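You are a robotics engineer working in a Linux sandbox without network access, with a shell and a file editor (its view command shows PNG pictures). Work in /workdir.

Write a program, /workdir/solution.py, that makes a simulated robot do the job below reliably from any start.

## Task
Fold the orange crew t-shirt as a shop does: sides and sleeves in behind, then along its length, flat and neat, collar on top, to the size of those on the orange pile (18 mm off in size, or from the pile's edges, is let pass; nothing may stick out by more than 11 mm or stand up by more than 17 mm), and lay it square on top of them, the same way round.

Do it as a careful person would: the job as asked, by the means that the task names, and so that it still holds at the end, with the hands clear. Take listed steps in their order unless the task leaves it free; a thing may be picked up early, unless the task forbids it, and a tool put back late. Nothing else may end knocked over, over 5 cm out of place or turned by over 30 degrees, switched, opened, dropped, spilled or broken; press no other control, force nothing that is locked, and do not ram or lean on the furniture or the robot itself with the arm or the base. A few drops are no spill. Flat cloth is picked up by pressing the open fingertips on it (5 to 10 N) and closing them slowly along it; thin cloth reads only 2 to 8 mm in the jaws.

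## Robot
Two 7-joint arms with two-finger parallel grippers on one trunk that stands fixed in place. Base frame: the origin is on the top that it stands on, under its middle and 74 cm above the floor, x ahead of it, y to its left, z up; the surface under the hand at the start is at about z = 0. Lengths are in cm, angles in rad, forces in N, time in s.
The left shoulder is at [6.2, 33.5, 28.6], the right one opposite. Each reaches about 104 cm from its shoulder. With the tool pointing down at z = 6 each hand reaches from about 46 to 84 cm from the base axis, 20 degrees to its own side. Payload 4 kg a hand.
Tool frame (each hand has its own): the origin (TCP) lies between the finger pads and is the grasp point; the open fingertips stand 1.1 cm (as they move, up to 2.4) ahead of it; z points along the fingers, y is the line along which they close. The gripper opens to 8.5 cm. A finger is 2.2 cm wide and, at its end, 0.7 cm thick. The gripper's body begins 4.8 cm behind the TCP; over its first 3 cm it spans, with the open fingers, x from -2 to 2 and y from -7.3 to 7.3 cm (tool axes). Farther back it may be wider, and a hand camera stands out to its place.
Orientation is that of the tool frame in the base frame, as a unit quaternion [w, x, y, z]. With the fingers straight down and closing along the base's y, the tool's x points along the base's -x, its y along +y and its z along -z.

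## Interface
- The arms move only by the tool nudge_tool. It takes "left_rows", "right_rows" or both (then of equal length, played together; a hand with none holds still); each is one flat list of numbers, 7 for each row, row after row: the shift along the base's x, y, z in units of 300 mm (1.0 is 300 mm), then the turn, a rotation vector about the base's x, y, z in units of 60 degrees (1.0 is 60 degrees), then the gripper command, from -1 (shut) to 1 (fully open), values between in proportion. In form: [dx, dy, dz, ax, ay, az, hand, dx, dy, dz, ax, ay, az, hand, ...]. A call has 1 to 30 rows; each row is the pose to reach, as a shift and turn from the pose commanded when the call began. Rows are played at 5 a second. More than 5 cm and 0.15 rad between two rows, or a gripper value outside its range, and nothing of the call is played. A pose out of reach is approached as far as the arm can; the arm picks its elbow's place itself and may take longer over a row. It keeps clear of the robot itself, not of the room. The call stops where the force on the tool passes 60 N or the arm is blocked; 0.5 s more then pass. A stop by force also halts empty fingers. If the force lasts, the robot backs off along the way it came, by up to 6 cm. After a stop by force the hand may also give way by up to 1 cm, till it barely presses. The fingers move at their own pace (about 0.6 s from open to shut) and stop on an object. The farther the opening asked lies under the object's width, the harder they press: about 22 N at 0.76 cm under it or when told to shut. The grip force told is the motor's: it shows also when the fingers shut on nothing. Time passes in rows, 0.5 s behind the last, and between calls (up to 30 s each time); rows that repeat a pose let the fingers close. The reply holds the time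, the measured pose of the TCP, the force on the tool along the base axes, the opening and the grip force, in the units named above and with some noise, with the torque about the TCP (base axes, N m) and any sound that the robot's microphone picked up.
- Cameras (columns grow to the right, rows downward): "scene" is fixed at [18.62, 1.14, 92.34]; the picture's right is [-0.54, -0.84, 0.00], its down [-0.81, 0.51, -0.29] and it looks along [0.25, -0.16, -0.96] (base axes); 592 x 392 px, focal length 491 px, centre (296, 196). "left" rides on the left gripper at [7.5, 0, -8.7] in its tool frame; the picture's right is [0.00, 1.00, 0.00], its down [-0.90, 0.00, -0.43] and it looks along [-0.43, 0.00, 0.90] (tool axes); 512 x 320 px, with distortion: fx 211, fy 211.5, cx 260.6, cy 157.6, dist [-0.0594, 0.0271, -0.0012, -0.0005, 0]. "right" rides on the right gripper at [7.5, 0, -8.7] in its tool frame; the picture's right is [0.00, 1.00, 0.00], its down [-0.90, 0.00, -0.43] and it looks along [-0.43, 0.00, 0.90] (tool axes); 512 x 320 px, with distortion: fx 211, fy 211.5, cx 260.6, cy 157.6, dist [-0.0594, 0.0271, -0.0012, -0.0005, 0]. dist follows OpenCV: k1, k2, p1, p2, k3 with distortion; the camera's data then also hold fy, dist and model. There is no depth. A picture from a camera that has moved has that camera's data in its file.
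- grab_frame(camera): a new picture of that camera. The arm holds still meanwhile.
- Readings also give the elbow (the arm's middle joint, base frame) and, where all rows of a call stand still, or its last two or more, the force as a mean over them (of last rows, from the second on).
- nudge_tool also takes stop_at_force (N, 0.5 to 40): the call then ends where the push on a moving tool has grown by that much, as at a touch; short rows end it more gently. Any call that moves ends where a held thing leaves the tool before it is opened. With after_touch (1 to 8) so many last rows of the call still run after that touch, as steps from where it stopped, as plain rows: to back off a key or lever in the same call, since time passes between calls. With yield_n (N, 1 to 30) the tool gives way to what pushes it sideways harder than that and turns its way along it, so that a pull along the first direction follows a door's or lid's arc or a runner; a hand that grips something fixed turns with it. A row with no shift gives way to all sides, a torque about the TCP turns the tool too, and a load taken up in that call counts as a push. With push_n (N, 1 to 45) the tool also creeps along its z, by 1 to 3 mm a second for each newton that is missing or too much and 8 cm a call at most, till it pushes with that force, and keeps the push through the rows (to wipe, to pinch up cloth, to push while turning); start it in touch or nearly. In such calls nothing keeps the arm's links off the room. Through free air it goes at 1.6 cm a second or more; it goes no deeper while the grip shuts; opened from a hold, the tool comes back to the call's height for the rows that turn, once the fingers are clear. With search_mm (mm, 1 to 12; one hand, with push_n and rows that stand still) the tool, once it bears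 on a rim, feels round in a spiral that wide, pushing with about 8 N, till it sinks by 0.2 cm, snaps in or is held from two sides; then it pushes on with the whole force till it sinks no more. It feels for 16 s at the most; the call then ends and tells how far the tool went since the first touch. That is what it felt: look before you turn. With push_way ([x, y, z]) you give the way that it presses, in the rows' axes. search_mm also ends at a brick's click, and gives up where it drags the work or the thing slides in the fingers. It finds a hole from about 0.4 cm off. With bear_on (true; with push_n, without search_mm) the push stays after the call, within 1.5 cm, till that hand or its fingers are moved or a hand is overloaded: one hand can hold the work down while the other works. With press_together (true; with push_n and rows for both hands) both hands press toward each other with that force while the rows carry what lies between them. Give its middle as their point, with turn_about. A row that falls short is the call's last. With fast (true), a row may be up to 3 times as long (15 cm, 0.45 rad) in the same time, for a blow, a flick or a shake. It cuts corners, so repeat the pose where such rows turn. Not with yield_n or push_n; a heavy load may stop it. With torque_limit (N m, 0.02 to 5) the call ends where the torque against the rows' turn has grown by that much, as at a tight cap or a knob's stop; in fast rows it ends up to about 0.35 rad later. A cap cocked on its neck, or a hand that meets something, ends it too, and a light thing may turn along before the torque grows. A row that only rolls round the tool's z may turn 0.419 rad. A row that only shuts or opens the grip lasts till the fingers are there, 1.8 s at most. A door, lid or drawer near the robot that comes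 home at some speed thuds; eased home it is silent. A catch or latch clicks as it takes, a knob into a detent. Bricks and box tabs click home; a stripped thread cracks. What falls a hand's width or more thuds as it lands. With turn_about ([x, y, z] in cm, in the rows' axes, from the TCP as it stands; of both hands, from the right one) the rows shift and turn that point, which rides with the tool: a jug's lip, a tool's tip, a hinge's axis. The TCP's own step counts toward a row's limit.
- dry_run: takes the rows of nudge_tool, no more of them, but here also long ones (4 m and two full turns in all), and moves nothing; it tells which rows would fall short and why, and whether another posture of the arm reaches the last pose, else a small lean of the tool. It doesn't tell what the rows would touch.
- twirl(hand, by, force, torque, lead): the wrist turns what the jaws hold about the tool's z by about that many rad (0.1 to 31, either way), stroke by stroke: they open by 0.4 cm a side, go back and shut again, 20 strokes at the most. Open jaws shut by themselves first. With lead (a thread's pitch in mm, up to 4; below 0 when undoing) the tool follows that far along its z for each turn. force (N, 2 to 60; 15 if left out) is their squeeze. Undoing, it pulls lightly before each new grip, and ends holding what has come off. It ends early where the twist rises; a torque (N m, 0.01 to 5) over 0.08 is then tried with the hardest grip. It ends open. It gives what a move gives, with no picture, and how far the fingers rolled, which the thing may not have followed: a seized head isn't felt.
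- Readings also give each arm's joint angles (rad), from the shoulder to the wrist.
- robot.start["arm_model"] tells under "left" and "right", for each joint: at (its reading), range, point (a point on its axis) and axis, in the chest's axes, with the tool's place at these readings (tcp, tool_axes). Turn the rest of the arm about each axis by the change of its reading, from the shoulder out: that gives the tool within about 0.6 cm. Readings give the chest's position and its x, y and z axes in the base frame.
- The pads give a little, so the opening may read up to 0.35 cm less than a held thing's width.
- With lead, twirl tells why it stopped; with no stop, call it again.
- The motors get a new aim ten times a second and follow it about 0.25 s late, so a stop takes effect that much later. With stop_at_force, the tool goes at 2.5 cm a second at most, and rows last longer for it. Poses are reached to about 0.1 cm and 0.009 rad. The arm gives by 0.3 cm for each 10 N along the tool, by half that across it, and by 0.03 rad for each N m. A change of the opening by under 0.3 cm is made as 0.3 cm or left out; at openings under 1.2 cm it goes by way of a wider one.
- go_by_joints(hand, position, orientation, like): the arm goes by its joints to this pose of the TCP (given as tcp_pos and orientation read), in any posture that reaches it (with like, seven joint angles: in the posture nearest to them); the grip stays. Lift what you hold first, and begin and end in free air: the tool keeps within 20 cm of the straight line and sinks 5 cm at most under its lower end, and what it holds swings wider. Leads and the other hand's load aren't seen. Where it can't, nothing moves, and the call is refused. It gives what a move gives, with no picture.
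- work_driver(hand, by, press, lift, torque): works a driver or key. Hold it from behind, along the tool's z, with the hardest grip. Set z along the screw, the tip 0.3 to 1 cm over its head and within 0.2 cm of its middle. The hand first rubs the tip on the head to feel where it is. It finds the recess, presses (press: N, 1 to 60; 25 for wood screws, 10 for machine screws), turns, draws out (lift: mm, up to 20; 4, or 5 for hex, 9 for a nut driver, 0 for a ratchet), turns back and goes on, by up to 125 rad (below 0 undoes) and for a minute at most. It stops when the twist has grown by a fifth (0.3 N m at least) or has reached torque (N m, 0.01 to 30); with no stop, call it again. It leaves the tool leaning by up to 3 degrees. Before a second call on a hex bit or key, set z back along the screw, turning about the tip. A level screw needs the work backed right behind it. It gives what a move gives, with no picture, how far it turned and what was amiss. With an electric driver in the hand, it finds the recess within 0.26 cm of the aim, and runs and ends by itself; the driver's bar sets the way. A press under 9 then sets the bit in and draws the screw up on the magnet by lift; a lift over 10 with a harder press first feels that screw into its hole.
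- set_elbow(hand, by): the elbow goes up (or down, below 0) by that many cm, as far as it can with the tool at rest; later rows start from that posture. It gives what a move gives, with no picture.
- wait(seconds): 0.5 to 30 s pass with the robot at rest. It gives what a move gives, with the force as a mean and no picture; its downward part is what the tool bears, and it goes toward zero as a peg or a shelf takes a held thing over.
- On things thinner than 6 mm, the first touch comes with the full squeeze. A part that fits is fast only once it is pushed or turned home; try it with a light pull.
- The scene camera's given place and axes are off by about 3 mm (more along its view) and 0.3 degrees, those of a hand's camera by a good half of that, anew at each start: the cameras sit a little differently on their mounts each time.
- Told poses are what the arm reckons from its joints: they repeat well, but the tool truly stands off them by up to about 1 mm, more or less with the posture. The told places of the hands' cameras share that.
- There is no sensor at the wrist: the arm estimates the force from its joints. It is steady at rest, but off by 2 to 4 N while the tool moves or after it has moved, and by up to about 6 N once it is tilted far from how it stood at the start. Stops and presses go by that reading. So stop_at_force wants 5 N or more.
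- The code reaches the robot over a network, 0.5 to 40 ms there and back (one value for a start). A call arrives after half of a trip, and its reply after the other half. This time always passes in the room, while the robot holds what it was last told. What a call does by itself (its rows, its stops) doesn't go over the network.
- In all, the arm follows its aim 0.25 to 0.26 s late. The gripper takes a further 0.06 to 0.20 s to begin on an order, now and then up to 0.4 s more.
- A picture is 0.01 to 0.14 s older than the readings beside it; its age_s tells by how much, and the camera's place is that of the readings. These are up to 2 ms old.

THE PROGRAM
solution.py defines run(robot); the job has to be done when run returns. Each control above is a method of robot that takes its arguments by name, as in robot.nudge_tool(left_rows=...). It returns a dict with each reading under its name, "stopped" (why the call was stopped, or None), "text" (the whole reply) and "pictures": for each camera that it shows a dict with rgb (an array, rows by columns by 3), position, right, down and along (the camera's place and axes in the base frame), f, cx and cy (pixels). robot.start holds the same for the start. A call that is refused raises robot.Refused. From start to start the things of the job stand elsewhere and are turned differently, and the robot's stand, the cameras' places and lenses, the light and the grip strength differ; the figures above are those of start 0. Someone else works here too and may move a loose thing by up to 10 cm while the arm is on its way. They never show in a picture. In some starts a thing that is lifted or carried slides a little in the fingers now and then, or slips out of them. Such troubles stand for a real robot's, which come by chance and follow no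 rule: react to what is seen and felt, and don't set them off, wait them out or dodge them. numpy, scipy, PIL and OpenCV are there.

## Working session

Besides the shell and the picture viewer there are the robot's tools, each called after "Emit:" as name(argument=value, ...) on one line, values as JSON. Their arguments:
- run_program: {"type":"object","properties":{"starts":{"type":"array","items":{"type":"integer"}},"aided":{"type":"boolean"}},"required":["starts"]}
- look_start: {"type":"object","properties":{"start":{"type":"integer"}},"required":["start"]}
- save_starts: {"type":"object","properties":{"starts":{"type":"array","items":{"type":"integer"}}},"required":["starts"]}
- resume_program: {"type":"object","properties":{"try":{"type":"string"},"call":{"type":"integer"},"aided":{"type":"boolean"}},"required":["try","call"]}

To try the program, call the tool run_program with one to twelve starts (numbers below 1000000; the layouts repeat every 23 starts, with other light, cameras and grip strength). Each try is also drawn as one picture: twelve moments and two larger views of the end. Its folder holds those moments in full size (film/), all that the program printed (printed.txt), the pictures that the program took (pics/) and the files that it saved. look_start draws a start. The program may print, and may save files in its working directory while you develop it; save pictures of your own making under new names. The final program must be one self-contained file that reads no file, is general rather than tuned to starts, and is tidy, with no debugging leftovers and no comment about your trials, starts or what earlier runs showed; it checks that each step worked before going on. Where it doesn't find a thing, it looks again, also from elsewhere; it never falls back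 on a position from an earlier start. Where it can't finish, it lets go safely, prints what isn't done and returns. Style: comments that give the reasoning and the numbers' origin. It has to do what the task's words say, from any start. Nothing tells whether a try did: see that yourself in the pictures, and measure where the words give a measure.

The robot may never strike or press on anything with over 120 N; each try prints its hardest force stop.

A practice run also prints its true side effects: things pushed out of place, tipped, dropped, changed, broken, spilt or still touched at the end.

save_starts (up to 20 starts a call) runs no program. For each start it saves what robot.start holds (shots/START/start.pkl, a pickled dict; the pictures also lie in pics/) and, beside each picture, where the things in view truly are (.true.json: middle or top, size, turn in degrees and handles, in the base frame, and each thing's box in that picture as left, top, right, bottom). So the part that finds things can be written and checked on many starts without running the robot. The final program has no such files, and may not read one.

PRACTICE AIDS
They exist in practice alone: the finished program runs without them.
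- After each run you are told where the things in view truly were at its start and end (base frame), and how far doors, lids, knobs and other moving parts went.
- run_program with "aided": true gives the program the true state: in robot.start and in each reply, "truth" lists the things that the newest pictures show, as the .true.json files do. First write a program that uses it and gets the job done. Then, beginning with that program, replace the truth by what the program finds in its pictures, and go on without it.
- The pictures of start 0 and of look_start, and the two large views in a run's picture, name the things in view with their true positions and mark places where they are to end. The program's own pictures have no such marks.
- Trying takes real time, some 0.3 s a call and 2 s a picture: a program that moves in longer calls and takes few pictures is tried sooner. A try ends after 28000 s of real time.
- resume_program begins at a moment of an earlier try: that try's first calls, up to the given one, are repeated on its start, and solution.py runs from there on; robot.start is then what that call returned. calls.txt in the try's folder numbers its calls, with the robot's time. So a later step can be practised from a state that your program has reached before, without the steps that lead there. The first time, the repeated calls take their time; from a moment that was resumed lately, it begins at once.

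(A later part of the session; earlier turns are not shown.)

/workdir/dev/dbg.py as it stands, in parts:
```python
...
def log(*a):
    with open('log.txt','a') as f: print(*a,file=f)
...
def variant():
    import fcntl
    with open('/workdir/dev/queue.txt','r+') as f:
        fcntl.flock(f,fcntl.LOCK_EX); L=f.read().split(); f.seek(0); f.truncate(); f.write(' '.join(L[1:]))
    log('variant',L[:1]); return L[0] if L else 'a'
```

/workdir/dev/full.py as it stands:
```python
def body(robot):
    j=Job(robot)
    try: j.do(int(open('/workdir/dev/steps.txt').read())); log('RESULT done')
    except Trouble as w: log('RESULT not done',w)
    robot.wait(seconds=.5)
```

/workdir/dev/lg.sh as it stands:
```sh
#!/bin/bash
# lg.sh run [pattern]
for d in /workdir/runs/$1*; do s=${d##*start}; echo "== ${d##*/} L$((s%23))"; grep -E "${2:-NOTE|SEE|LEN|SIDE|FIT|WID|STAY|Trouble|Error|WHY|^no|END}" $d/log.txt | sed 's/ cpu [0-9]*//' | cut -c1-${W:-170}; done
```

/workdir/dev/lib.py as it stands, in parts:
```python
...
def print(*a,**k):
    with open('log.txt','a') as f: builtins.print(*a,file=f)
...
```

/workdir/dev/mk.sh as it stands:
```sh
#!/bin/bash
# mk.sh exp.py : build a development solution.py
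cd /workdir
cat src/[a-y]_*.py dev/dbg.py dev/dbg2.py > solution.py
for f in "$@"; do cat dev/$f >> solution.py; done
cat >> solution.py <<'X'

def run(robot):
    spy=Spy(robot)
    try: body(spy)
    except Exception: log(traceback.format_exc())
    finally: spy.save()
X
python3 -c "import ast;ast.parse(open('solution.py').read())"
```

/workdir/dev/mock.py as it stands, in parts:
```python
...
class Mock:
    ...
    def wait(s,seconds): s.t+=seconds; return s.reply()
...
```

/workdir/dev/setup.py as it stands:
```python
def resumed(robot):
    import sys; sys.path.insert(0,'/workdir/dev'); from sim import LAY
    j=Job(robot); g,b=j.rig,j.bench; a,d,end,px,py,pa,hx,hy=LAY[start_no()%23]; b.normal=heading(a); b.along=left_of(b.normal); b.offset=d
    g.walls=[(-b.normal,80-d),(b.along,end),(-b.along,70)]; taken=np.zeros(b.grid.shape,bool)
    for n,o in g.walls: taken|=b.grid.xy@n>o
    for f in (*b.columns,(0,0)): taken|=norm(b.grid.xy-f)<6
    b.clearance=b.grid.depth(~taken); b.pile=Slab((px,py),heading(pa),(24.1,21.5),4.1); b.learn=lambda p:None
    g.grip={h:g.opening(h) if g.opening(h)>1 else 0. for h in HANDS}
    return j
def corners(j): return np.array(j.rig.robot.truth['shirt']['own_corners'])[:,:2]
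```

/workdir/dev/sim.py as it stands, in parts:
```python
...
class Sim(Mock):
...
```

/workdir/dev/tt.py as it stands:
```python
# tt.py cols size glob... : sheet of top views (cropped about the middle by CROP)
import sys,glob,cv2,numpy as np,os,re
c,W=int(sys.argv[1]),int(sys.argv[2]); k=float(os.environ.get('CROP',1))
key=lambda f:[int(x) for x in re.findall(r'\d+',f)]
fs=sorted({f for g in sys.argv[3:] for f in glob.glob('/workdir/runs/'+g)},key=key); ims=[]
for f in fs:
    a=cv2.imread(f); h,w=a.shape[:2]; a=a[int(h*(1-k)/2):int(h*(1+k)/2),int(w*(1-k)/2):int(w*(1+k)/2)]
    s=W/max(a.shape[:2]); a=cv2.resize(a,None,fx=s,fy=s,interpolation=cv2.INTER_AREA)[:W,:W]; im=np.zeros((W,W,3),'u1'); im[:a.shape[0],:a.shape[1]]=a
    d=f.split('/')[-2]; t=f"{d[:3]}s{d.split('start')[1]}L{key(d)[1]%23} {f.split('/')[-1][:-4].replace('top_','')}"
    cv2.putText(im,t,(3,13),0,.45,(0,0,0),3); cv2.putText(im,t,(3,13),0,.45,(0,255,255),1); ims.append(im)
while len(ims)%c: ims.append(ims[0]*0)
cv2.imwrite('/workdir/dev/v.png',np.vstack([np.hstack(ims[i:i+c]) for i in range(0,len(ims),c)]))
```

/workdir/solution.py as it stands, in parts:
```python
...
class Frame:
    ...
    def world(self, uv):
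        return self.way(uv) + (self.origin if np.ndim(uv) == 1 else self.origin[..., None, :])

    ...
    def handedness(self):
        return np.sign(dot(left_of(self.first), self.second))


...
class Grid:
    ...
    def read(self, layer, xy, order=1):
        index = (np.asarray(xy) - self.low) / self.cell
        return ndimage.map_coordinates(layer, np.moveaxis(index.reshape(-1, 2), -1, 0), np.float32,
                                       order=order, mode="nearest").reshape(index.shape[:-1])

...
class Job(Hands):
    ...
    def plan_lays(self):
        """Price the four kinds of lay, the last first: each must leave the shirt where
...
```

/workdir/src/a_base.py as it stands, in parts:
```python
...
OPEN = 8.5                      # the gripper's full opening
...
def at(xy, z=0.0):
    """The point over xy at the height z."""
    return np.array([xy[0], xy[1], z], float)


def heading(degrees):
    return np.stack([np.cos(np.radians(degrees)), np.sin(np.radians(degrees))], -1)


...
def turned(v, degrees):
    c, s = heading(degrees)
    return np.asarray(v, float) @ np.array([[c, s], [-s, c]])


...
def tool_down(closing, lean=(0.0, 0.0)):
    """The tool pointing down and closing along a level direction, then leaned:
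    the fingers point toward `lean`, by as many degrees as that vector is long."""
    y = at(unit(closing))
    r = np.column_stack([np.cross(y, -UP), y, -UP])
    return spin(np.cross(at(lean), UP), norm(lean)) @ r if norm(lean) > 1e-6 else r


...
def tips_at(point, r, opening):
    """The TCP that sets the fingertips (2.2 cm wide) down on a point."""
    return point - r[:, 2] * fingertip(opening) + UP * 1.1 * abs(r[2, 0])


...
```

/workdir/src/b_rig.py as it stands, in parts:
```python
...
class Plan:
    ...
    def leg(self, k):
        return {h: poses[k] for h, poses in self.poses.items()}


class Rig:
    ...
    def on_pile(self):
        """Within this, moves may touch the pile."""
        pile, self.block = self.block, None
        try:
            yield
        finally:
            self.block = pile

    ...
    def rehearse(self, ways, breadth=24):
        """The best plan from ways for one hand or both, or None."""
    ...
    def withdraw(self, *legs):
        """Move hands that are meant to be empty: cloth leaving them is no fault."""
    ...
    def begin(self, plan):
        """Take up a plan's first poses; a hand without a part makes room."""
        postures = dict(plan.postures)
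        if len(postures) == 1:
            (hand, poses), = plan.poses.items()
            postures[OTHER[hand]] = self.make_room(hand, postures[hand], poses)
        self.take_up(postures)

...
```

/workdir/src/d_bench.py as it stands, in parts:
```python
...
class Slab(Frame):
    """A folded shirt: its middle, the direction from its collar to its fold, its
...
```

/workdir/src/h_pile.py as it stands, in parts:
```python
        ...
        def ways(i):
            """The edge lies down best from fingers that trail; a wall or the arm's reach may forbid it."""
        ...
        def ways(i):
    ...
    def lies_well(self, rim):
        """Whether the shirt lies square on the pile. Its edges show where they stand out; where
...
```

```bash
cd /workdir; cat > dev/t31.py <<'X'
# best places for each kind of lay and the stations, in every layout
import sys,os,time; sys.path.insert(0,'/workdir/dev')
from sim import *
def go(L):
    os.makedirs(f'/tmp/mock_start{L}',exist_ok=True); os.chdir(f'/tmp/mock_start{L}'); os.system('rm -f *')
    ns={}; exec(compile(open('/workdir/solution.py').read()+open('/workdir/dev/setup.py').read(),'solution.py','exec'),ns); m=Sim(ns,L)
    j=ns['resumed'](ns['Spy'](m)); j.rig.block=j.bench.pile; out=f'L{L}'; B=ns['bearing']
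    try: j.plan_lays()
    except ns['Trouble'] as e: return out+str(e)
    S=j.stations; al=j.bench.along
    for s in(1,-1):
        k=np.flatnonzero(S.first@al*s>0)
        if len(k): i=k[j.station_prices[k].argmin()]; out+=f' | st{s:+d} {j.station_prices[i]:.1f} {S[i].world((24,0)).round()} {B(S.first[i]):.0f}'
        else: out+=f' | st{s:+d} none'
    for n in('fold','side','diagonal'):
        K=getattr(j,n); p=np.min(list(K.prices.values()),0); out+=f'\n    {n[:4]}'
        for s in(1,-1):
          for hd in(1,-1):
            k=np.flatnonzero((K.frames.first@al*s>0)&(K.frames.handedness()==hd)); i=k[p[k].argmin()]; out+=f' | {p[i]:.1f} ({K.frames.origin[i][0]:.0f},{K.frames.origin[i][1]:.0f}) {B(K.frames.first[i]):.0f}'
    return out
if __name__=='__main__':
    from multiprocessing import Pool
    Ls=range(23) if sys.argv[1]=='all' else [int(x) for x in sys.argv[1].split(',')]
    with Pool(2) as p:
        for r in p.imap(go,Ls): print(r,flush=True)
X
export OMP_NUM_THREADS=1; dev/mk.sh full.py; time python3 dev/t31.py all
```

```text
L0 | st+1 2.3 [ 26. -10.] 120 | st-1 0.7 [ 38. -32.] -100
    fold | 1.5 (52,-10) 90 | 1.6 (36,-10) 90 | 0.8 (30,-30) -100 | 0.7 (46,-32) -100
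    side | 0.4 (50,-8) 100 | 0.7 (28,-28) 130 | 0.3 (28,-24) -40 | 0.0 (50,-6) -80
    diag | 0.3 (56,-20) 90 | 0.3 (20,-36) 100 | 0.4 (20,-36) -80 | 0.3 (56,-20) -90
L1 | st+1 2.7 [28. -8.] 110 | st-1 2.0 [ 36. -32.] -90
    fold | 2.0 (40,-12) 110 | 2.1 (26,-16) 110 | 1.4 (28,-30) -90 | 1.3 (44,-30) -90
    side | 0.5 (44,-12) 100 | 0.8 (26,-30) 130 | 0.6 (26,-28) -50 | 0.2 (44,-12) -80
    diag | 0.5 (52,-18) 90 | 0.7 (18,-38) 100 | 0.7 (18,-36) -90 | 0.5 (52,-18) -90
L2 | st+1 1.3 [30. 40.] 130 | st-1 0.7 [30.  2.] -120
    fold | 1.0 (50,14) 60 | 1.0 (36,22) 60 | 1.0 (32,12) -130 | 0.9 (40,0) -120
    side | 0.2 (50,20) 80 | 0.1 (30,26) 40 | 0.1 (30,26) -140 | 0.1 (50,20) -100
    diag | 1.0 (50,34) 100 | 0.3 (28,26) 70 | 0.3 (28,26) -110 | 1.0 (50,34) -80
L3 | st+1 2.5 [34. -8.] 90 | st-1 1.6 [ 36. -32.] -90
    fold | 1.5 (42,-10) 90 | 2.1 (26,-10) 90 | 1.4 (26,-30) -90 | 1.2 (44,-30) -90
    side | 0.6 (44,-6) 90 | 1.2 (24,-30) 120 | 0.9 (24,-12) -70 | 0.5 (44,-6) -90
    diag | 1.1 (46,-18) 90 | 1.4 (18,-36) 90 | 1.4 (18,-36) -90 | 1.1 (46,-18) -90
L4 | st+1 4.7 [14. 18.] 110 | st-1 3.1 [ 14. -18.] -120
    fold | 4.8 (38,-4) 60 | 4.8 (22,4) 60 | 3.3 (26,4) -130 | 2.9 (40,-6) -140
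    side | 2.3 (42,-4) 40 | 1.6 (24,6) 60 | 1.0 (24,6) -120 | 1.6 (44,-2) -130
    diag | 2.2 (48,0) 50 | 1.8 (40,20) 10 | 1.7 (40,20) -170 | 2.2 (50,2) -130
L5 | st+1 1.1 [46. 24.] 60 | st-1 0.7 [30.  2.] -120
    fold | 0.8 (52,18) 60 | 0.8 (38,26) 60 | 0.9 (32,10) -140 | 0.7 (40,-4) -140
    side | 0.2 (50,20) 80 | 0.1 (30,26) 40 | 0.2 (30,26) -140 | 0.1 (52,12) -120
    diag | 1.0 (50,34) 100 | 0.2 (28,26) 70 | 0.2 (28,26) -110 | 1.0 (50,34) -80
L6there is no room for the last fold
L7 | st+1 1.2 [30. 40.] 130 | st-1 0.7 [30.  2.] -120
    fold | 0.9 (50,14) 60 | 0.9 (36,22) 60 | 1.0 (32,12) -130 | 0.9 (40,0) -120
    side | 0.1 (50,20) 80 | 0.1 (30,26) 40 | 0.1 (30,26) -140 | 0.1 (50,20) -100
    diag | 1.0 (50,34) 100 | 0.3 (28,22) 70 | 0.3 (28,22) -110 | 1.0 (50,34) -80
L8 | st+1 3.8 [14. 18.] 110 | st-1 2.4 [28. -0.] -90
    fold | 3.5 (34,0) 90 | 4.0 (18,38) 90 | 3.3 (18,0) -90 | 2.4 (34,0) -90
    side | 4.4 (34,0) 90 | 3.1 (16,42) 110 | 2.8 (16,42) -70 | 3.8 (34,0) -90
    diag | 3.3 (36,24) 90 | 3.3 (16,42) 110 | 3.3 (16,42) -60 | 3.3 (36,-24) -90
L9 | st+1 6.1 [26. 36.] 130 | st-1 2.8 [32. 16.] -80
    fold | 4.0 (36,34) 100 | 4.4 (18,36) 100 | 3.0 (18,38) -80 | 2.5 (36,34) -80
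    side | 2.3 (40,36) 100 | 1.3 (32,18) 10 | 1.1 (24,12) -110 | 1.4 (46,6) -130
    diag | 2.1 (40,32) 100 | 1.2 (22,20) 80 | 1.2 (22,20) -100 | 2.1 (40,32) -80
L10 | st+1 0.8 [30. 34.] 130 | st-1 0.6 [34. -4.] -140
    fold | 1.1 (42,30) 90 | 1.3 (26,30) 90 | 0.5 (32,4) -140 | 0.6 (42,-10) -140
    side | 0.4 (50,8) 70 | 0.5 (30,22) 40 | 0.1 (30,26) -140 | 0.1 (50,8) -110
    diag | 0.7 (50,22) 90 | 0.2 (30,20) 70 | 0.2 (30,20) -110 | 0.7 (50,22) -90
L11 | st+1 7.6 [26. 30.] 110 | st-1 3.1 [22. -6.] -130
    fold | 3.2 (38,36) 110 | 3.6 (18,38) 100 | 2.5 (24,18) -110 | 2.2 (38,12) -110
    side | 1.5 (46,8) 50 | 1.1 (30,18) 50 | 0.6 (30,18) -130 | 0.7 (46,8) -130
    diag | 2.0 (50,8) 50 | 0.8 (22,20) 80 | 0.8 (22,22) -100 | 2.1 (52,10) -130
L12 | st+1 1.0 [38. 40.] 130 | st-1 0.7 [34. -4.] -140
    fold | 1.0 (54,14) 60 | 0.8 (46,20) 50 | 0.5 (32,6) -140 | 0.6 (42,-8) -140
    side | 0.3 (50,8) 70 | 0.2 (30,22) 40 | 0.1 (30,26) -140 | 0.1 (50,8) -110
    diag | 0.6 (50,16) 80 | 0.2 (30,20) 70 | 0.2 (30,20) -110 | 0.6 (50,16) -100
L13 | st+1 2.3 [44. 16.] 50 | st-1 1.6 [22. -2.] -120
    fold | 1.5 (48,10) 50 | 1.6 (34,20) 50 | 1.7 (32,20) -130 | 1.6 (40,8) -120
    side | 0.3 (44,22) 80 | 0.2 (28,30) 50 | 0.2 (28,30) -130 | 0.3 (44,20) -100
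    diag | 1.7 (46,38) 100 | 0.5 (26,30) 70 | 0.5 (26,30) -110 | 1.6 (46,38) -80
L14 | st+1 0.9 [30. 24.] 110 | st-1 0.8 [32. -6.] -110
    fold | 0.8 (46,18) 100 | 1.0 (36,12) 90 | 0.8 (34,-2) -90 | 0.6 (44,0) -100
    side | 0.1 (50,-2) 90 | 0.5 (28,-24) 130 | 0.4 (28,24) -130 | 0.0 (50,2) -90
    diag | 0.4 (56,0) 90 | 0.6 (30,-8) 130 | 0.6 (30,8) -130 | 0.4 (56,0) -90
L15 | st+1 2.3 [28. 36.] 120 | st-1 2.3 [32. 12.] -80
    fold | 1.9 (38,34) 100 | 2.4 (22,30) 100 | 2.5 (22,10) -110 | 2.2 (38,32) -80
    side | 0.9 (44,-2) 40 | 0.8 (26,10) 60 | 0.8 (26,10) -120 | 0.7 (46,0) -130
    diag | 1.8 (44,26) 90 | 1.0 (24,16) 70 | 1.1 (24,16) -110 | 1.8 (44,26) -90
L16 | st+1 1.7 [46. 20.] 50 | st-1 0.8 [30.  4.] -130
    fold | 1.1 (46,18) 60 | 1.1 (38,24) 50 | 1.1 (32,20) -130 | 1.0 (40,2) -130
    side | 0.4 (44,22) 80 | 0.2 (28,30) 50 | 0.2 (28,30) -130 | 0.2 (54,16) -130
    diag | 1.6 (50,36) 90 | 0.4 (26,28) 70 | 0.3 (26,28) -110 | 1.6 (50,36) -90
L17 | st+1 2.0 [48. 20.] 50 | st-1 0.8 [32.  6.] -130
    fold | 1.3 (48,18) 60 | 1.3 (34,28) 60 | 1.1 (32,20) -130 | 0.6 (40,2) -130
    side | 0.6 (50,28) 80 | 0.5 (28,30) 50 | 0.4 (28,30) -130 | 0.2 (50,26) -100
    diag | 1.5 (52,38) 90 | 0.3 (26,30) 70 | 0.3 (26,30) -110 | 1.5 (46,26) -100
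L18 | st+1 none | st-1 4.1 [ 26. -34.] -120
    fold | 6.9 (2,-46) 180 | 8.8 (10,-46) 180 | 2.5 (26,-32) -110 | 2.5 (40,-36) -110
    side | 2.0 (44,-22) 100 | 1.6 (28,-32) 130 | 0.4 (22,-34) -70 | 0.2 (46,-22) -90
    diag | 0.5 (52,-24) 90 | 0.5 (18,-38) 100 | 0.5 (18,-38) -80 | 0.5 (52,-24) -90
L19 | st+1 1.6 [28. -8.] 110 | st-1 1.0 [ 28. -28.] -110
    fold | 1.1 (44,-4) 100 | 1.4 (32,-4) 90 | 1.2 (32,-30) -90 | 1.0 (44,-24) -100
    side | 0.1 (48,-2) 90 | 0.8 (24,4) 60 | 0.6 (24,4) -120 | 0.0 (48,0) -90
    diag | 0.6 (52,-18) 90 | 1.0 (18,-38) 100 | 1.0 (18,-38) -80 | 0.6 (52,-18) -90
L20 | st+1 1.1 [30. 40.] 130 | st-1 1.4 [26. -6.] -140
    fold | 1.4 (38,38) 100 | 1.5 (26,38) 100 | 1.4 (30,18) -120 | 1.3 (44,8) -120
    side | 0.3 (50,6) 50 | 0.2 (28,24) 40 | 0.1 (30,26) -140 | 0.2 (52,6) -130
    diag | 1.0 (50,34) 100 | 0.4 (28,26) 70 | 0.4 (28,24) -110 | 1.0 (50,34) -80
L21 | st+1 5.1 [14. 18.] 120 | st-1 5.5 [ 18. -20.] -140
    fold | 7.2 (30,2) 90 | 7.2 (16,0) 90 | 7.8 (6,10) 180 | 7.0 (38,-12) -130
    side | 2.5 (40,-6) 40 | 1.8 (34,14) 0 | 2.0 (36,14) 180 | 2.8 (52,6) -130
    diag | 3.2 (50,2) 50 | 2.7 (26,20) 70 | 2.7 (26,20) -110 | 3.1 (50,2) -130
L22 | st+1 1.2 [30. 40.] 130 | st-1 0.8 [30.  2.] -120
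    fold | 0.9 (50,14) 60 | 0.9 (36,24) 60 | 1.0 (32,12) -130 | 0.9 (40,0) -120
    side | 0.1 (50,20) 80 | 0.1 (30,26) 40 | 0.1 (30,26) -140 | 0.1 (50,20) -100
    diag | 1.0 (50,34) 100 | 0.3 (28,24) 70 | 0.2 (28,24) -110 | 1.0 (50,34) -80
real	9m32.212s
user	16m45.281s
sys	0m7.687s
```

```bash
cd /workdir; grep -n -i "tuck\|(18, *2\|,22" dev/exp[0-9]*.py | cut -c1-260 | head -30; ls runs | awk -F_ '{print $1}' | uniq -c | tr '\n' ' '; grep -l "NOTE tuck" runs/*/log.txt | tr '\n' ' '
```

```text
dev/exp10.py:22:def tuck(j,c,y0,pts=((9,15),(18,22),(28,17),(39,7)),w=8.,lean=15,zl=4.2,xs=(7.3,-7.3),roll=0):
dev/exp10.py:28:def strip_and_tuck(j,v,**k):
dev/exp10.py:31:    tuck(j,np.mean(W[2]),(lo+hi)/2-.4,**k)
dev/exp10.py:35:def tuck2(j,c,y0,path,w=8.,xs=(7.,-7.)):
dev/exp10.py:54:    tuck2(j,37.15,18.7,P,*([6.,(6.3,-6.3)] if v=='d' else []))
dev/exp12.py:6:    P=j.bench.pile; pic=j.picture_of(P.centre,42); view=TopView([pic],j.bench,P.centre,22,P.top+.5); t=j.rig.robot.truth
dev/exp13.py:6:    P=j.bench.pile; pic=j.picture_of(P.centre,42); view=TopView([pic],j.bench,P.centre,22,P.top+.5); t=j.rig.robot.truth
dev/exp14.py:6:    P=j.bench.pile; pic=j.picture_of(P.centre,42); view=TopView([pic],j.bench,P.centre,22,P.top+.5); t=j.rig.robot.truth
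dev/exp14.py:45:    for da,el,dist,roll in itertools.product((0,15,-15),(8,15,22),(50,58),(1,-1)):
dev/exp14.py:75:    if v=='j': carry(j,s,cl,0,[(0,-1,6),(0,-7,16),(0,-16,22),(0,-19,29),(1,-21,29),(1,-21,26),(1,-12,21),(1,-5,13)],2.5,5,(1,3,6),trail=15,over=.5)
dev/exp15.py:6:    P=j.bench.pile; pic=j.picture_of(P.centre,42); view=TopView([pic],j.bench,P.centre,22,P.top+.5); t=j.rig.robot.truth
dev/exp15.py:45:    for da,el,dist,roll in itertools.product((0,15,-15),(8,15,22),(50,58),(1,-1)):
dev/exp16.py:6:    P=j.bench.pile; pic=j.picture_of(P.centre,42); view=TopView([pic],j.bench,P.centre,22,P.top+.5); t=j.rig.robot.truth
dev/exp16.py:45:    for da,el,dist,roll in itertools.product((0,15,-15),(8,15,22),(50,58),(1,-1)):
dev/exp17.py:4:    j=resumed(robot); j.rig.block=j.bench.pile; j.tucks=4
dev/exp3.py:14:    pair_view(g,{'left':(25,22),'right':(22,-22)},60,[0,1])
dev/exp8.py:31:def tuck(j,y0,h,T,w=8.,lean=15,zl=4.2,xs=(7.3,-7.3)):
dev/exp8.py:79:    if v=='d': fast(j,y0,[(9,15),(18,22),(28,17),(39,7)],quick=False)
dev/exp9.py:22:def tuck(j,c,y0,pts=((9,15),(18,22),(28,17),(39,7)),w=8.,lean=15,zl=4.2,xs=(7.3,-7.3),roll=0):
dev/exp9.py:28:def strip_and_tuck(j,v,**k):
dev/exp9.py:31:    tuck(j,np.mean(W[2]),(lo+hi)/2-.4,**k)
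dev/exp9.py:37:    strip_and_tuck(j,v,roll=15*(v=='d'))
      1 003       1 004       3 005      12 006       8 007      12 008      10 009       1 010       1 011       1 012       1 013       1 014       1 015       1 016       1 017       1 018       1 019       1 020       1 021       1 022      12 023      11 024       1 025       1 026       1 027       1 028       1 029       1 030       1 031       1 032       1 033       1 034       1 035       1 036       1 037       1 038       1 039       1 040       1 041       1 042       1 043       1 044       1 045       1 046       1 047       1 048       1 049       1 050       1 051       1 052       1 053       1 054       1 055       1 056       1 057      12 058       1 059      12 060      12 061       1 062       1 063       1 064       1 065       1 066       1 067       1 068       1 069       1 070       1 071       1 072       1 073       1 074       1 075       1 076       1 077       1 078 runs/058_start469/log.txt runs/058_start474/log.txt runs/061_start506/log.txt runs/061_start524/log.txt 
```

```bash
cd /workdir; sed -n 28,81p dev/exp8.py | cut -c1-240; sed -n 35,56p dev/exp10.py | cut -c1-240; for r in 058_start469 058_start474 061_start506 061_start524; do echo $r; grep -E "pic\[|NOTE tuck|NOTE strip|SEE strip" runs/$r/log.txt | grep -B4 "NOTE tuck" | cut -c1-150; done
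```

```text
        g.move(leg(1))
    g.move(leg(2)|{'step':1.}); g.withdraw(plan.leg(3))

def tuck(j,y0,h,T,w=8.,lean=15,zl=4.2,xs=(7.3,-7.3)):
    g=j.rig; c=37.1
    holds=[Hold((c+x,y0),(0,1),0,w,(0,1),splays=[(-np.sign(x)*l,0) for l in(-8,4,16,26)]) for x in xs]
    P=lambda x:[((c+x,y0-1,6),0),((c+x,y0-h*.7,h),0),((c+x,y0-T+h,h+1),0),((c+x,y0-T,zl),lean),((c+x,y0-T-4,zl+1.5),lean),((c+x,y0-T-4,14),0)]
    plan=carry(j,holds,[P(x) for x in xs],np.array([0,1.]))
    g.move(*(plan.leg(k) for k in(2,3))); film(j); g.move(plan.leg(4)); film(j); g.move(plan.leg(5)); film(j); j.let_go([plan.leg(6),plan.leg(7)])
def shop(j):
    g=j.rig; c=37.1; xs=(7.3,-7.3); y0=23.6
    holds=[Hold((c+x,y0),(0,1),3,5,splays=[(-np.sign(x)*l,0) for l in(-8,4,16,26)]) for x in xs]
    P=lambda x:[((c+x,20,8),0),((c+x,8,30),0),((c+x,0,48),0),((c+x,-16,34),0),((c+x,-23,26),0),((c+x,-14,20),0),((c+x,-4,10),0),((c+x,0,4.6),-10),((c+x,4,6),-10),((c+x,4,14),0)]
    plan=carry(j,holds,[P(x) for x in xs],np.array([0,1.]))
    g.move(*(plan.leg(k) for k in(2,3,4,5,6))); film(j); g.move(plan.leg(7)); film(j); g.move(plan.leg(8),plan.leg(9)); film(j); j.let_go([plan.leg(10),plan.leg(11)])
def iron(j,x,z=.2):
    g=j.rig; r=tool_down((1,0)); ys=(20,-20)
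    plan=g.rehearse({h:[(0,[(at((x,y),10),r),(at((x,y),2),r),(at((x,y/2),2),r)],None) for r in(tool_down((0,1)),tool_down((0,-1)))] for h,y in zip(HANDS,ys)}); g.begin(plan)
    for k in range(4):
        L=lambda z:{h:(at((x,y-np.sign(y)*k*3.6),z+2.2),None,3.) for h,y in zip(HANDS,ys)}
        g.move(L(3),L(1),L(z)|{'rows':3}); g.withdraw(L(3))
    g.withdraw(L(10))

def sideview(j,c,dirs=(-30,30),d=26,z=9):
    g=j.rig; ims=[]
    for a in dirs:
        u=heading(a)
        def ways(i):
            W=[]
            for dd,zz in((d,z),(d,z+3),(d,z+6),(d-5,z+6)):
                eye=at(c-u*dd,zz+4); sight=unit(at(c,2)-eye); right=unit(np.cross(sight,UP))
                for up in(15,25,35):
                    zt=spin(right,CAMERA_PITCH-up)@sight; zt=spin(right,-(CAMERA_PITCH+up-0))@sight; r=np.column_stack([np.cross(right,zt),right,zt])
                    p=eye-r@CAMERA_PLACE
                    if p[2]>4.5: W.append((zz/10+up/100,[(p+UP*12,r),(p,r)],None))
            return {HANDS[i]:W}
        try: i,plan=g.choose([0,0],ways)
        except Trouble: continue
        g.begin(plan); g.move(plan.leg(1)); ims.append(g.picture(HANDS[i]).rgb[:200]); g.move(plan.leg(0))
    if ims: cv2.imwrite('side.png',np.hstack(ims)[:,:,::-1])
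def fast(j,y0,pts,w=8.,lean=15,zl=4.2,xs=(7.3,-7.3),quick=True):
    g=j.rig; c=37.1; T=pts[-1][0]
    holds=[Hold((c+x,y0),(0,1),0,w,(0,1),splays=[(-np.sign(x)*l,0) for l in(-8,4,16,26)]) for x in xs]
    P=lambda x:[((c+x,y0,5.5),0)]+[((c+x,y0-a,b),0) for a,b in pts]+[((c+x,y0-T-3,zl),lean),((c+x,y0-T-7,zl+1.5),lean),((c+x,y0-T-7,14),0)]
    plan=carry(j,holds,[P(x) for x in xs],np.array([0,1.])); n=3+len(pts)
    g.move(plan.leg(2)); g.move(*(plan.leg(k) for k in range(3,n)),fast=quick); film(j); g.move(plan.leg(n)); j.let_go([plan.leg(n+1),plan.leg(n+2)])
def body(robot):
    v=variant(); j=resumed(robot); g=j.rig; j.frames=[]; c=np.array([37,-12.]); y0=20.3
    if v=='a': fast(j,y0,[(9,15),(20,21),(32,15),(42,7)])
    if v=='b': fast(j,y0,[(10,12),(23,16),(37,14),(44,7)])
    if v=='c': fast(j,y0,[(3,17),(12,25),(25,18),(36,7)])
    if v=='d': fast(j,y0,[(9,15),(18,22),(28,17),(39,7)],quick=False)
    c=j.see_shirt(c,name=v,height=45).centre; sideview(j,c)
    robot.wait(seconds=.5)
def tuck2(j,c,y0,path,w=8.,xs=(7.,-7.)):
    # path: (x,y,z,turn,lean)
    g=j.rig
    holds=[Hold((c+x,y0),(0,1),0,w,(0,1),splays=[(-np.sign(x)*l,0) for l in(-8,4,16,26)]) for x in xs]
    def build(i):
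        B={}
        for h,H,x in zip(orders[i],holds,xs):
            B[h]=[(price,poses+[j.carry_pose(h,at(np.array([c+dx,y0+dy])+turned((x,0),t),z),turned(H.closing(0)*n[1],t),turned(np.array(n[2])+(0,l),t)) for dx,dy,z,t,l in path],n) for price,poses,n in j.pinch_ways(h,H)]
        return B
    orders=list(itertools.permutations(HANDS,2)); i,plan=g.choose([0,0],build); log('NOTE',orders[i],plan.cost)
    j.pinch(plan,dict(zip(orders[i],holds)),False); n=len(path)
    g.move(*(plan.leg(k) for k in range(2,n))); j.let_go([plan.leg(n),plan.leg(n+1)])
def body(robot):
    v=variant(); j=resumed(robot); g=j.rig; j.frames=[]; j.measure_pile=lambda *a:0
    end=lambda x,y,t:[(*(np.array([x,y])+turned((0,-a),t)),z,t,l) for a,z,l in((0,17,0),(11,7,0),(14,4.2,15),(18,5.7,15),(18,14,0))]
    P={'a':[(0,0,6,0,0),(0,0,28,0,0),(0,8,28,0,0),(0,0,28,0,0)]+end(0,-14,0),
       'b':[(0,0,6,0,0),(0,-4,28,0,0),(-8,-12,28,45,0),(-15,-19,28,90,0)]+end(-1,-19,90),
       'c':[(0,0,6,0,0),(0,-1,17,0,0),(0,-6,23,0,0)]+end(0,-15,0),
       'd':[(0,0,6,0,0),(0,-9,15,0,0),(0,-18,21,0,0)]+end(0,-28,0)}[v]
    tuck2(j,37.15,18.7,P,*([6.,(6.3,-6.3)] if v=='d' else []))
    cl=j.see_shirt(np.array([37.15+P[-3][0],18.7+P[-3][1]])+turned((0,11),P[-1][3]),name='packet'+v,height=45)
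    robot.wait(seconds=.5)
058_start469
SEE strip area 959 print 60 unseen 0.0 centre [26.2 43.7]
#131 pic[24] left  [[31.2, 12.9, 0.2], [39.7, 14.9, 0.2], [20.5, 45.7, 0.1], [26.3, 50.8, 0.5]] [21.7, 57.4, 0.2] 0.53 2.2
#132 pic[25] right  [[31.2, 12.9, 0.2], [39.7, 14.9, 0.2], [20.5, 45.7, 0.1], [26.3, 50.8, 0.5]] [21.7, 57.4, 0.2] 0.53 2.2
SEE strip area 943 print 59 unseen 0.0 centre [29.8 35.9]
NOTE tuck ('right', 'left') [38.1, 13.8] 110 0.85 cpu 438
058_start474
#109 pic[25] left  [[60.3, 13.0, -11.1], [46.9, 36.3, 0.3], [16.5, 26.7, 0.7], [44.7, -17.4, 0.7]] [23.3, -1.0, 0.2] 0.86 3.0
#126 pic[26] left  [[36.3, 1.3, 0.2], [24.9, -8.1, 0.2], [43.3, -41.0, 0.2], [33.2, -35.5, 0.1]] [46.4, -46.8, 0.2] 0.56 2.7
#127 pic[27] right  [[36.3, 1.3, 0.2], [24.9, -8.1, 0.2], [43.3, -41.0, 0.2], [33.2, -35.5, 0.1]] [46.4, -46.8, 0.2] 0.56 2.7
SEE strip area 1016 print 63 unseen 0.0 centre [ 36.2 -25. ]
NOTE tuck ('left', 'right') [28.3, -1.9] -71 1.61 cpu 20
061_start506
#113 pic[25] right  [[37.4, -37.3, 1.0], [61.6, -24.1, -6.2], [35.5, -7.0, 0.1], [20.8, -6.3, 2.3]] [41.5, 7.5, 0.4] 0.69 4.9
#129 pic[26] left  [[35.5, -33.1, 0.2], [46.9, -33.3, 0.6], [35.4, 1.9, 0.1], [44.5, 5.5, 1.3]] [45.9, 11.5, 0.2] 0.54 2.6
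#130 pic[27] right  [[35.5, -33.1, 0.2], [46.9, -33.3, 0.6], [35.4, 1.9, 0.1], [44.5, 5.5, 1.3]] [45.9, 11.5, 0.2] 0.54 2.6
SEE strip area 977 print 59 unseen 0.0 centre [ 43.5 -11.2]
NOTE tuck ['right', 'left'] [43.0, -34.5] 88 1.15 cpu 63
061_start524
SEE strip area 1004 print 60 unseen 0.0 centre [ 38.9 -26.2]
#123 pic[24] left  [[27.8, -33.6, 0.2], [41.0, -39.9, 0.5], [37.9, -1.7, 0.2], [45.6, -1.0, 0.5]] [51.1, 6.4, 0.2] 0.55 2.7
#124 pic[25] right  [[27.8, -33.6, 0.2], [41.0, -39.9, 0.5], [37.9, -1.7, 0.2], [45.6, -1.0, 0.5]] [51.1, 6.4, 0.2] 0.55 2.7
SEE strip area 986 print 61 unseen 0.0 centre [ 41.3 -15.7]
NOTE tuck ['right', 'left'] [34.2, -36.8] 71 4.98 cpu 59
```

```bash
cd /workdir; for d in runs/04[0-9]* runs/05[0-1]*; do echo "$d $(grep -m1 variant $d/log.txt) $(ls $d | grep top_ | tr '\n' ' ')"; done; python3 dev/tt.py 4 380 '04[6-9]*/top*packet*.png' '050*/top*packet*.png' '058_start469/top*pack*' '058_start474/top*pack*' '061_start506/top*pack*' '061_start524/top*pack*' '061_start506/top*tuck*' '061_start524/top*tuck*'
```

```text
runs/040_start60 variant ['b'] top_00_film.png top_01_b.png 
runs/041_start60 variant ['c'] top_00_film.png top_01_c.png 
runs/042_start60 variant ['e'] top_00_film.png top_01_shoved.png top_02_e.png 
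runs/043_start60 variant ['f'] top_00_film.png top_01_shoved.png top_02_f.png 
runs/044_start60 variant ['g'] top_00_film.png top_01_g.png 
runs/045_start60 variant ['d'] top_00_film.png top_01_ironed.png top_02_d.png 
runs/046_start60 variant ['a'] top_00_film.png top_01_a.png 
runs/047_start60 variant ['b'] top_00_film.png top_01_b.png 
runs/048_start60 variant ['c'] top_00_film.png top_01_c.png 
runs/049_start60 variant ['d'] top_00_film.png top_01_d.png 
runs/050_start60 variant ['a'] top_01_stripa.png top_02_packeta.png 
runs/051_start60 variant ['b'] top_01_stripb.png top_02_packetb.png 
```

View /workdir/dev/v.png

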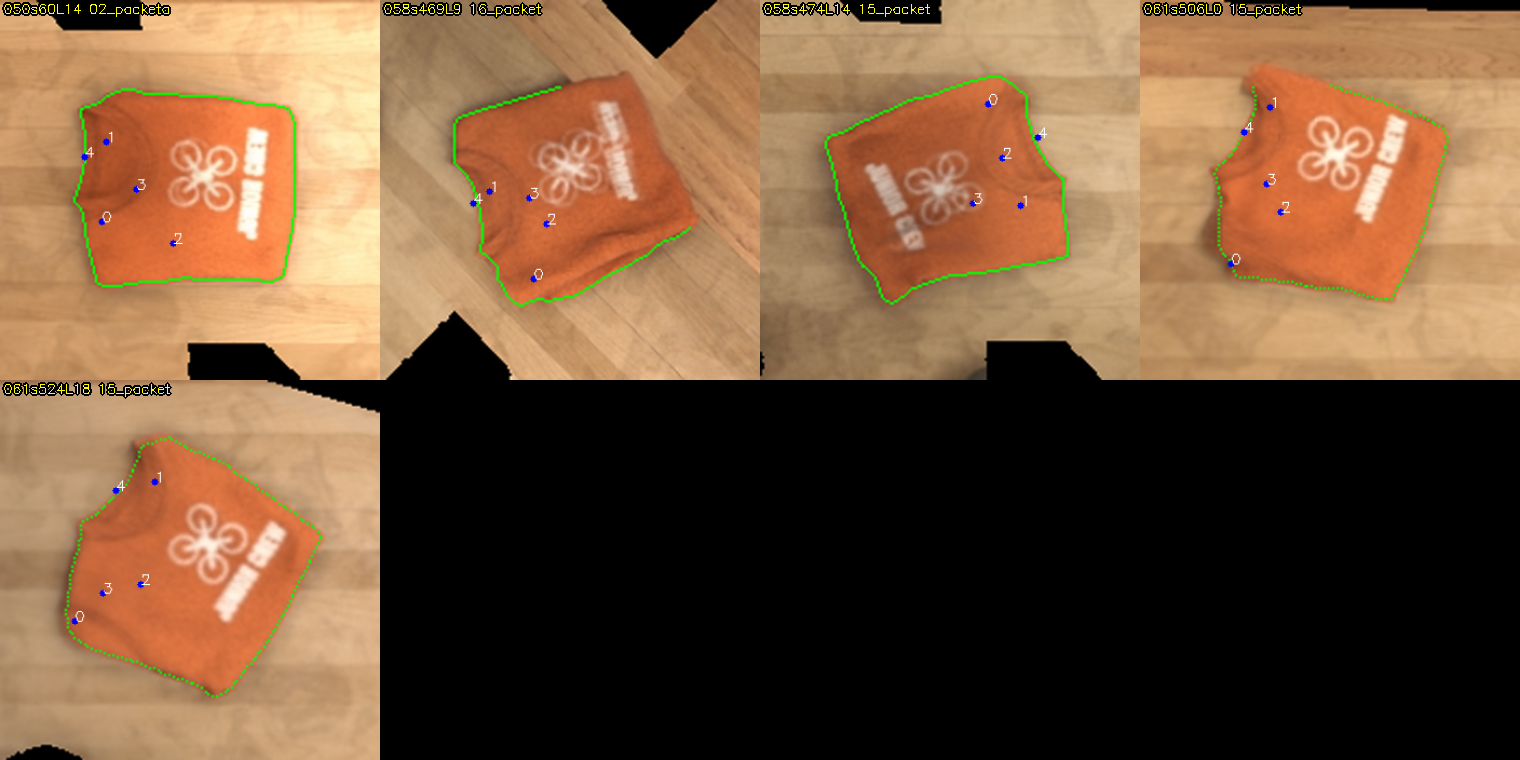

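```bash
cd /workdir; for d in runs/05[2-7]*; do echo "$d $(grep -m1 variant $d/log.txt) $(ls $d | grep top_ | tr '\n' ' ') $(grep 'pic\[' $d/log.txt | tail -1 | cut -c1-170)"; done; python3 dev/tt.py 4 380 '05[2-7]*/top*packet*.png'
```

```text
runs/052_start60 variant ['c'] top_01_stripc.png top_02_packetc.png  #36 pic[5] right  [[34.5, -5.1, 0.5], [42.4, -6.3, 0.7], [26.3, -17.5, 0.1], [41.0, -11.0, 2.5]] [36.5, -2.1, 0.2] 0.27 3.9
runs/053_start60 variant ['d'] top_01_stripd.png top_02_packetd.png  #35 pic[5] right  [[32.9, -4.9, 0.3], [41.9, -5.1, 0.5], [26.3, -16.0, 1.2], [40.2, -12.2, 2.4]] [38.9, -2.5, 0.8] 0.26 4.0
runs/054_start60 variant ['a'] top_01_packeta.png  #13 pic[1] right  [[31.3, 9.5, 0.4], [43.2, 7.8, 0.2], [33.5, 3.7, 1.1], [37.0, 4.8, 2.1]] [38.7, 12.3, 0.2] 0.27 4.4
runs/055_start60 variant ['b'] top_01_packetb.png  #12 pic[1] right  [[30.2, -8.8, 1.2], [31.5, 8.2, 0.6], [37.1, -4.7, 0.5], [35.6, -0.5, 1.6]] [28.6, 1.9, 0.4] 0.28 4.4
runs/056_start60 variant ['c'] top_01_packetc.png  #14 pic[1] right  [[31.8, 8.6, 0.6], [41.9, 5.8, 0.2], [32.6, 3.3, 0.7], [37.3, 3.5, 2.5]] [39.3, 10.6, 0.2] 0.27 4.3
runs/057_start60 variant ['d'] top_01_packetd.png  #13 pic[1] right  [[32.6, -5.1, 0.2], [41.0, -9.3, 0.1], [30.9, -11.5, 1.4], [38.0, -10.0, 3.1]] [39.7, -2.3, 0.2] 0.28 3.9
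```

View /workdir/dev/v.png

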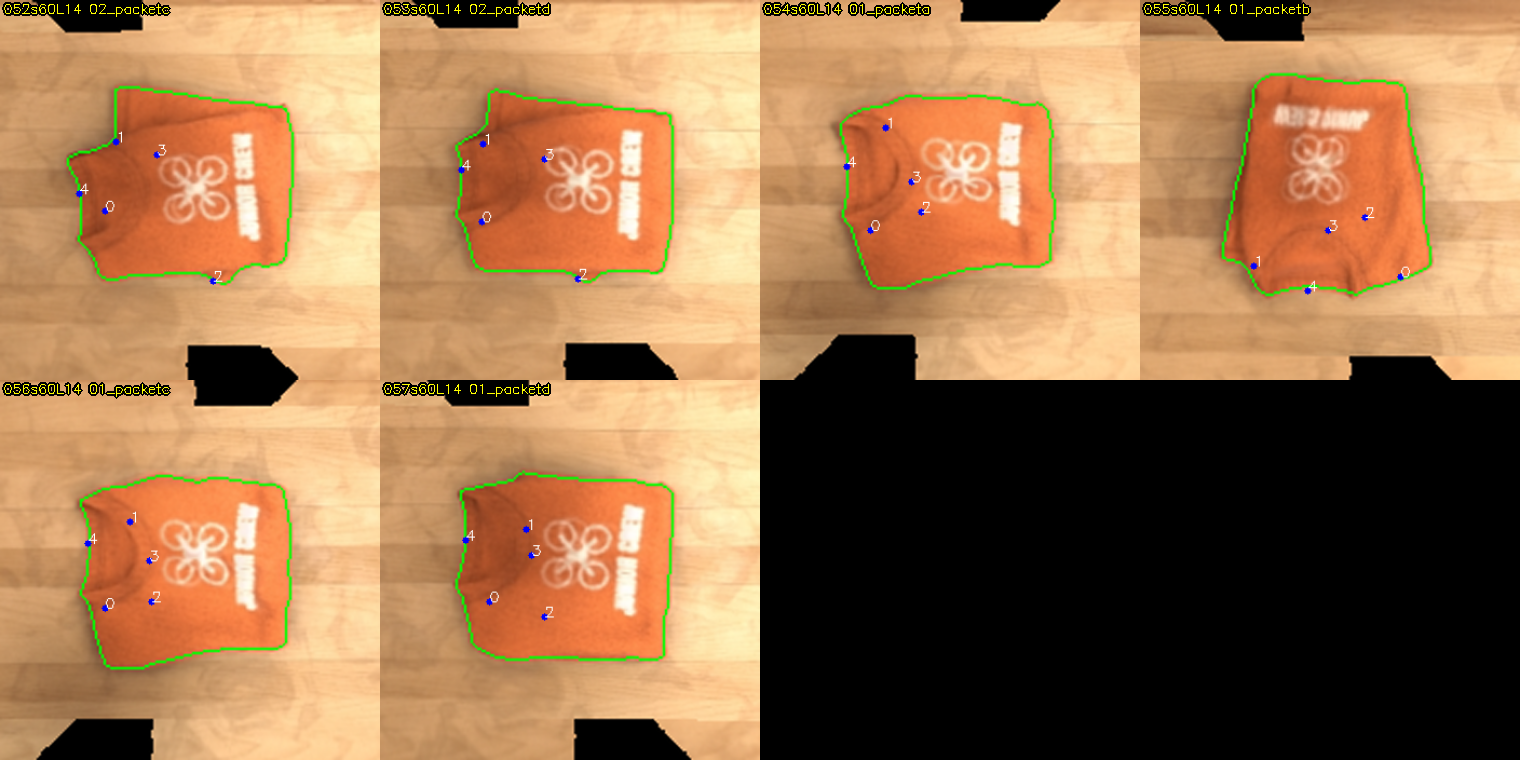

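```bash
cd /workdir; tail -4 runs/077_start60/calls.txt; cat > dev/exp18.py <<'X'
def nudge(j,shift,turn,z,w=OPEN,way=(0,1)):
    g,P=j.rig,j.bench.pile; ways=[]
    for flip in(1,-1):
        poses=[]
        for f,h in((0,9),(0,3),(0,z),(1,z),(1,3),(1,9)):
            cl=turned(P.way(way),turn*f)*flip; xy=P.world(np.array(shift)*(f-1)); r=tool_down(cl); poses.append((tips_at(at(xy,P.top+h),r,w),r))
        ways.append((0,poses,None))
    with g.on_pile(): plan=g.rehearse({'left':ways})
    g.begin(plan); g.withdraw(plan.leg(1)); g.withdraw(plan.leg(2)|{'rows':3}); g.withdraw(plan.leg(3)|{'rows':3}); g.withdraw(plan.leg(4)|{'rows':3},plan.leg(5))
def body(robot):
    v=variant(); j=resumed(robot); j.rig.block=j.bench.pile=Slab((35.7,68),heading(17),(24.2,21.5),4.1); rim=np.zeros((1,2))
    j.lies_well(rim)
    for s,t,z,way in {'a':[((-1.5,0),0,1.0,(0,1)),((0,0),-5,1.0,(1,0)),((1.5,0),0,.6,(0,1)),((0,0),5,.6,(1,0)),((0,-1.5),0,.8,(1,0))]}[v]:
        log('NOTE nudge',s,t,z); nudge(j,s,t,z,way=way); j.lies_well(rim)
    robot.wait(seconds=.5)
X
echo "a" > dev/queue.txt; dev/mk.sh setup.py exp18.py
```

```text
174 364.7 s nudge_tool
175 366.8 s go_by_joints
176 366.8 s grab_frame
177 367.9 s wait
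```

Emit:
resume_program(try="077_start60", call=176, aided=true)

```text
start 60: the program ran to its end; ended at 426 s after 43 calls; force stops 0; side effects: none; picture: runs/079_start60/film.png
truly, at the start (base frame, cm): orange crew t-shirt middle [39.8, 39.5, 3.0], its own corners (two of the hem, then the upper outer ends) [[47.7, 38.4, 0.2], [40.6, 42.5, 0.5], [40.0, 48.2, 0.1], [46.3, 31.3, 0.1]], the middle of its top edge [29.7, 40.8, 0.9], 18% lying open; folded orange t-shirt middle [35.8, 67.7, 3.1], turned 107.0 degrees; folded orange t-shirt middle [34.8, 66.4, 1.0], turned 105.0 degrees
truly, at the end (base frame, cm): orange crew t-shirt middle [37.8, 68.5, 5.3], its own corners (two of the hem, then the upper outer ends) [[29.6, 60.7, 4.6], [27.6, 70.9, 4.3], [38.3, 62.1, 5.2], [32.0, 65.4, 4.9]], the middle of its top edge [25.0, 67.8, 4.3], 27% lying open; folded orange t-shirt middle [35.7, 68.0, 3.1], turned 107.0 degrees; folded orange t-shirt middle [34.8, 66.4, 1.0], turned 105.0 degrees
```

```bash
cd /workdir; W=260 dev/lg.sh '079' 'NOTE|TRUTH|RESULT|Error|END|Trouble'; grep nudge runs/079*/log.txt | grep -v NOTE | cut -c1-100; python3 dev/tt.py 6 255 '079*/top*onpile.png'
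```

```text
== 079_start60 L14
TRUTH c [2.  0.1] top 7.4 corners [[13.0, -9.0], [11.6, 10.7], [-11.3, 8.3], [-7.9, -11.5]] own [[-8.4, -5.2], [-6.8, 5.3], [0.2, -6.2], [-4.6, -0.5], [-10.6, 3.7]] pile moved [0. 0.]
NOTE onpile [-0.9, 1.0, 1.6, 0.7] [-13.0, -13.7, -11.2, -7.8] -6.2 0.93
NOTE nudge (-1.5, 0) 0 1.0
TRUTH c [1.7 0.1] top 7.4 corners [[12.8, -8.9], [11.3, 10.7], [-11.4, 8.7], [-8.2, -11.5]] own [[-8.5, -5.2], [-6.9, 5.2], [0.2, -6.2], [-4.8, -0.5], [-10.7, 3.6]] pile moved [0. 0.]
NOTE onpile [-0.8, 1.0, 1.5, 0.8] [-12.1, -13.6, -12.1, -7.9] -5.6 0.93
NOTE nudge (0, 0) -5 1.0
TRUTH c [1.7 0.1] top 7.4 corners [[12.8, -8.9], [11.3, 10.7], [-11.4, 8.6], [-8.2, -11.4]] own [[-8.5, -5.2], [-6.9, 5.2], [0.2, -6.3], [-4.8, -0.5], [-10.9, 3.4]] pile moved [0. 0.]
NOTE onpile [-0.6, 1.0, 1.5, 0.6] [-12.1, -13.4, -12.1, -8.1] -5.4 0.93
NOTE nudge (1.5, 0) 0 0.6
TRUTH c [2.2 0.1] top 7.8 corners [[13.3, -9.0], [11.5, 10.7], [-11.0, 7.5], [-7.5, -11.5]] own [[-8.0, -5.2], [-6.9, 5.1], [0.8, -6.3], [-4.3, -0.6], [-10.0, 3.7]] pile moved [0. 0.]
NOTE onpile [-1.3, 0.9, 1.8, 0.8] [-12.7, -13.7, -11.5, -7.8] -6.3 0.93
NOTE nudge (0, 0) 5 0.6
TRUTH c [2.1 0.1] top 7.6 corners [[13.3, -8.9], [11.5, 10.7], [-11.1, 7.5], [-7.7, -11.4]] own [[-8.0, -5.2], [-6.9, 5.1], [0.8, -6.3], [-4.4, -0.6], [-10.0, 3.4]] pile moved [0. 0.]
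NOTE onpile [-1.1, 1.0, 1.8, 0.5] [-12.7, -13.5, -11.5, -8.0] -5.6 0.93
NOTE nudge (0, -1.5) 0 0.8
TRUTH c [ 2.2 -0.1] top 7.6 corners [[13.4, -9.0], [11.5, 10.5], [-11.5, 6.8], [-7.6, -11.7]] own [[-8.0, -5.2], [-6.9, 5.1], [0.8, -6.4], [-4.3, -1.4], [-10.3, 2.9]] pile moved [0. 0.]
NOTE onpile [-1.0, 1.3, 1.7, 0.1] [-12.7, -12.6, -11.5, -8.9] -2.2 0.91
END real 234 sim 426.4
#4 nudge  t=370.6 real=4 l:[37.2, 68.4, 8.2] F[-1.1, 1.3, -0.7] o8.53 
#5 nudge  t=371.6 real=9 l:[37.2, 68.4, 6.3] F[0.0, 1.1, 2.1] o8.53 
#6 nudge  t=372.8 real=15 l:[35.8, 68.0, 6.3] F[1.3, 3.1, 1.6] o8.53 
#7 nudge  t=373.9 real=10 l:[35.7, 67.9, 8.2] F[0.1, 1.4, -0.1] o8.48 
#8 nudge  t=374.9 real=3 l:[35.8, 68.0, 14.2] F[0.6, 1.8, -1.1] o8.48 
#12 nudge  t=382.6 real=4 l:[35.8, 68.0, 8.2] F[-1.2, 2.5, 0.0] o8.48 
#13 nudge  t=383.7 real=11 l:[35.7, 68.0, 6.2] F[1.1, 1.0, 0.7] o8.53 
#14 nudge  t=384.8 real=15 l:[35.7, 67.9, 6.2] F[0.2, 2.2, 0.0] o8.53 
#15 nudge  t=385.9 real=11 l:[35.7, 68.0, 8.2] F[-0.9, 0.9, -0.4] o8.48 
#16 nudge  t=386.8 real=2 l:[35.7, 68.0, 14.2] F[0.5, 2.3, -1.6] o8.48 
#20 nudge  t=394.1 real=4 l:[34.2, 67.5, 8.2] F[-0.3, 1.7, 0.1] o8.48 
#21 nudge  t=395.2 real=13 l:[34.3, 67.6, 6.1] F[-0.9, -0.4, 5.2] o8.57 
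#22 nudge  t=396.3 real=17 l:[35.5, 68.0, 6.1] F[-4.8, -0.1, 6.5] o8.57 
#23 nudge  t=397.4 real=11 l:[35.7, 67.9, 8.2] F[0.4, 0.9, -1.8] o8.48 
#24 nudge  t=398.5 real=2 l:[35.7, 68.0, 14.2] F[-0.3, 2.0, -1.5] o8.48 
#28 nudge  t=406.2 real=2 l:[35.7, 68.0, 8.2] F[0.0, 1.7, -1.1] o8.53 
#29 nudge  t=407.3 real=7 l:[35.7, 68.0, 6.0] F[-1.6, 0.7, 4.3] o8.57 
#30 nudge  t=408.4 real=10 l:[35.7, 68.0, 6.0] F[-2.1, 1.2, 2.9] o8.53 
#31 nudge  t=409.5 real=8 l:[35.7, 67.9, 8.2] F[-0.4, 0.9, -0.8] o8.48 
#32 nudge  t=410.6 real=1 l:[35.7, 67.9, 14.3] F[-0.1, 2.4, -1.2] o8.48 
#36 nudge  t=418.0 real=3 l:[35.2, 69.4, 8.2] F[0.3, 2.6, -0.8] o8.48 
#37 nudge  t=419.1 real=6 l:[35.3, 69.5, 6.2] F[0.4, 1.2, 2.4] o8.53 
#38 nudge  t=420.2 real=9 l:[35.7, 68.0, 6.1] F[0.9, 2.5, 1.1] o8.53 
#39 nudge  t=421.3 real=7 l:[35.7, 68.0, 8.2] F[0.8, 1.5, -0.8] o8.48 
#40 nudge  t=422.2 real=5 l:[35.7, 67.9, 14.3] F[-0.8, 1.6, -0.1] o8.48 
```

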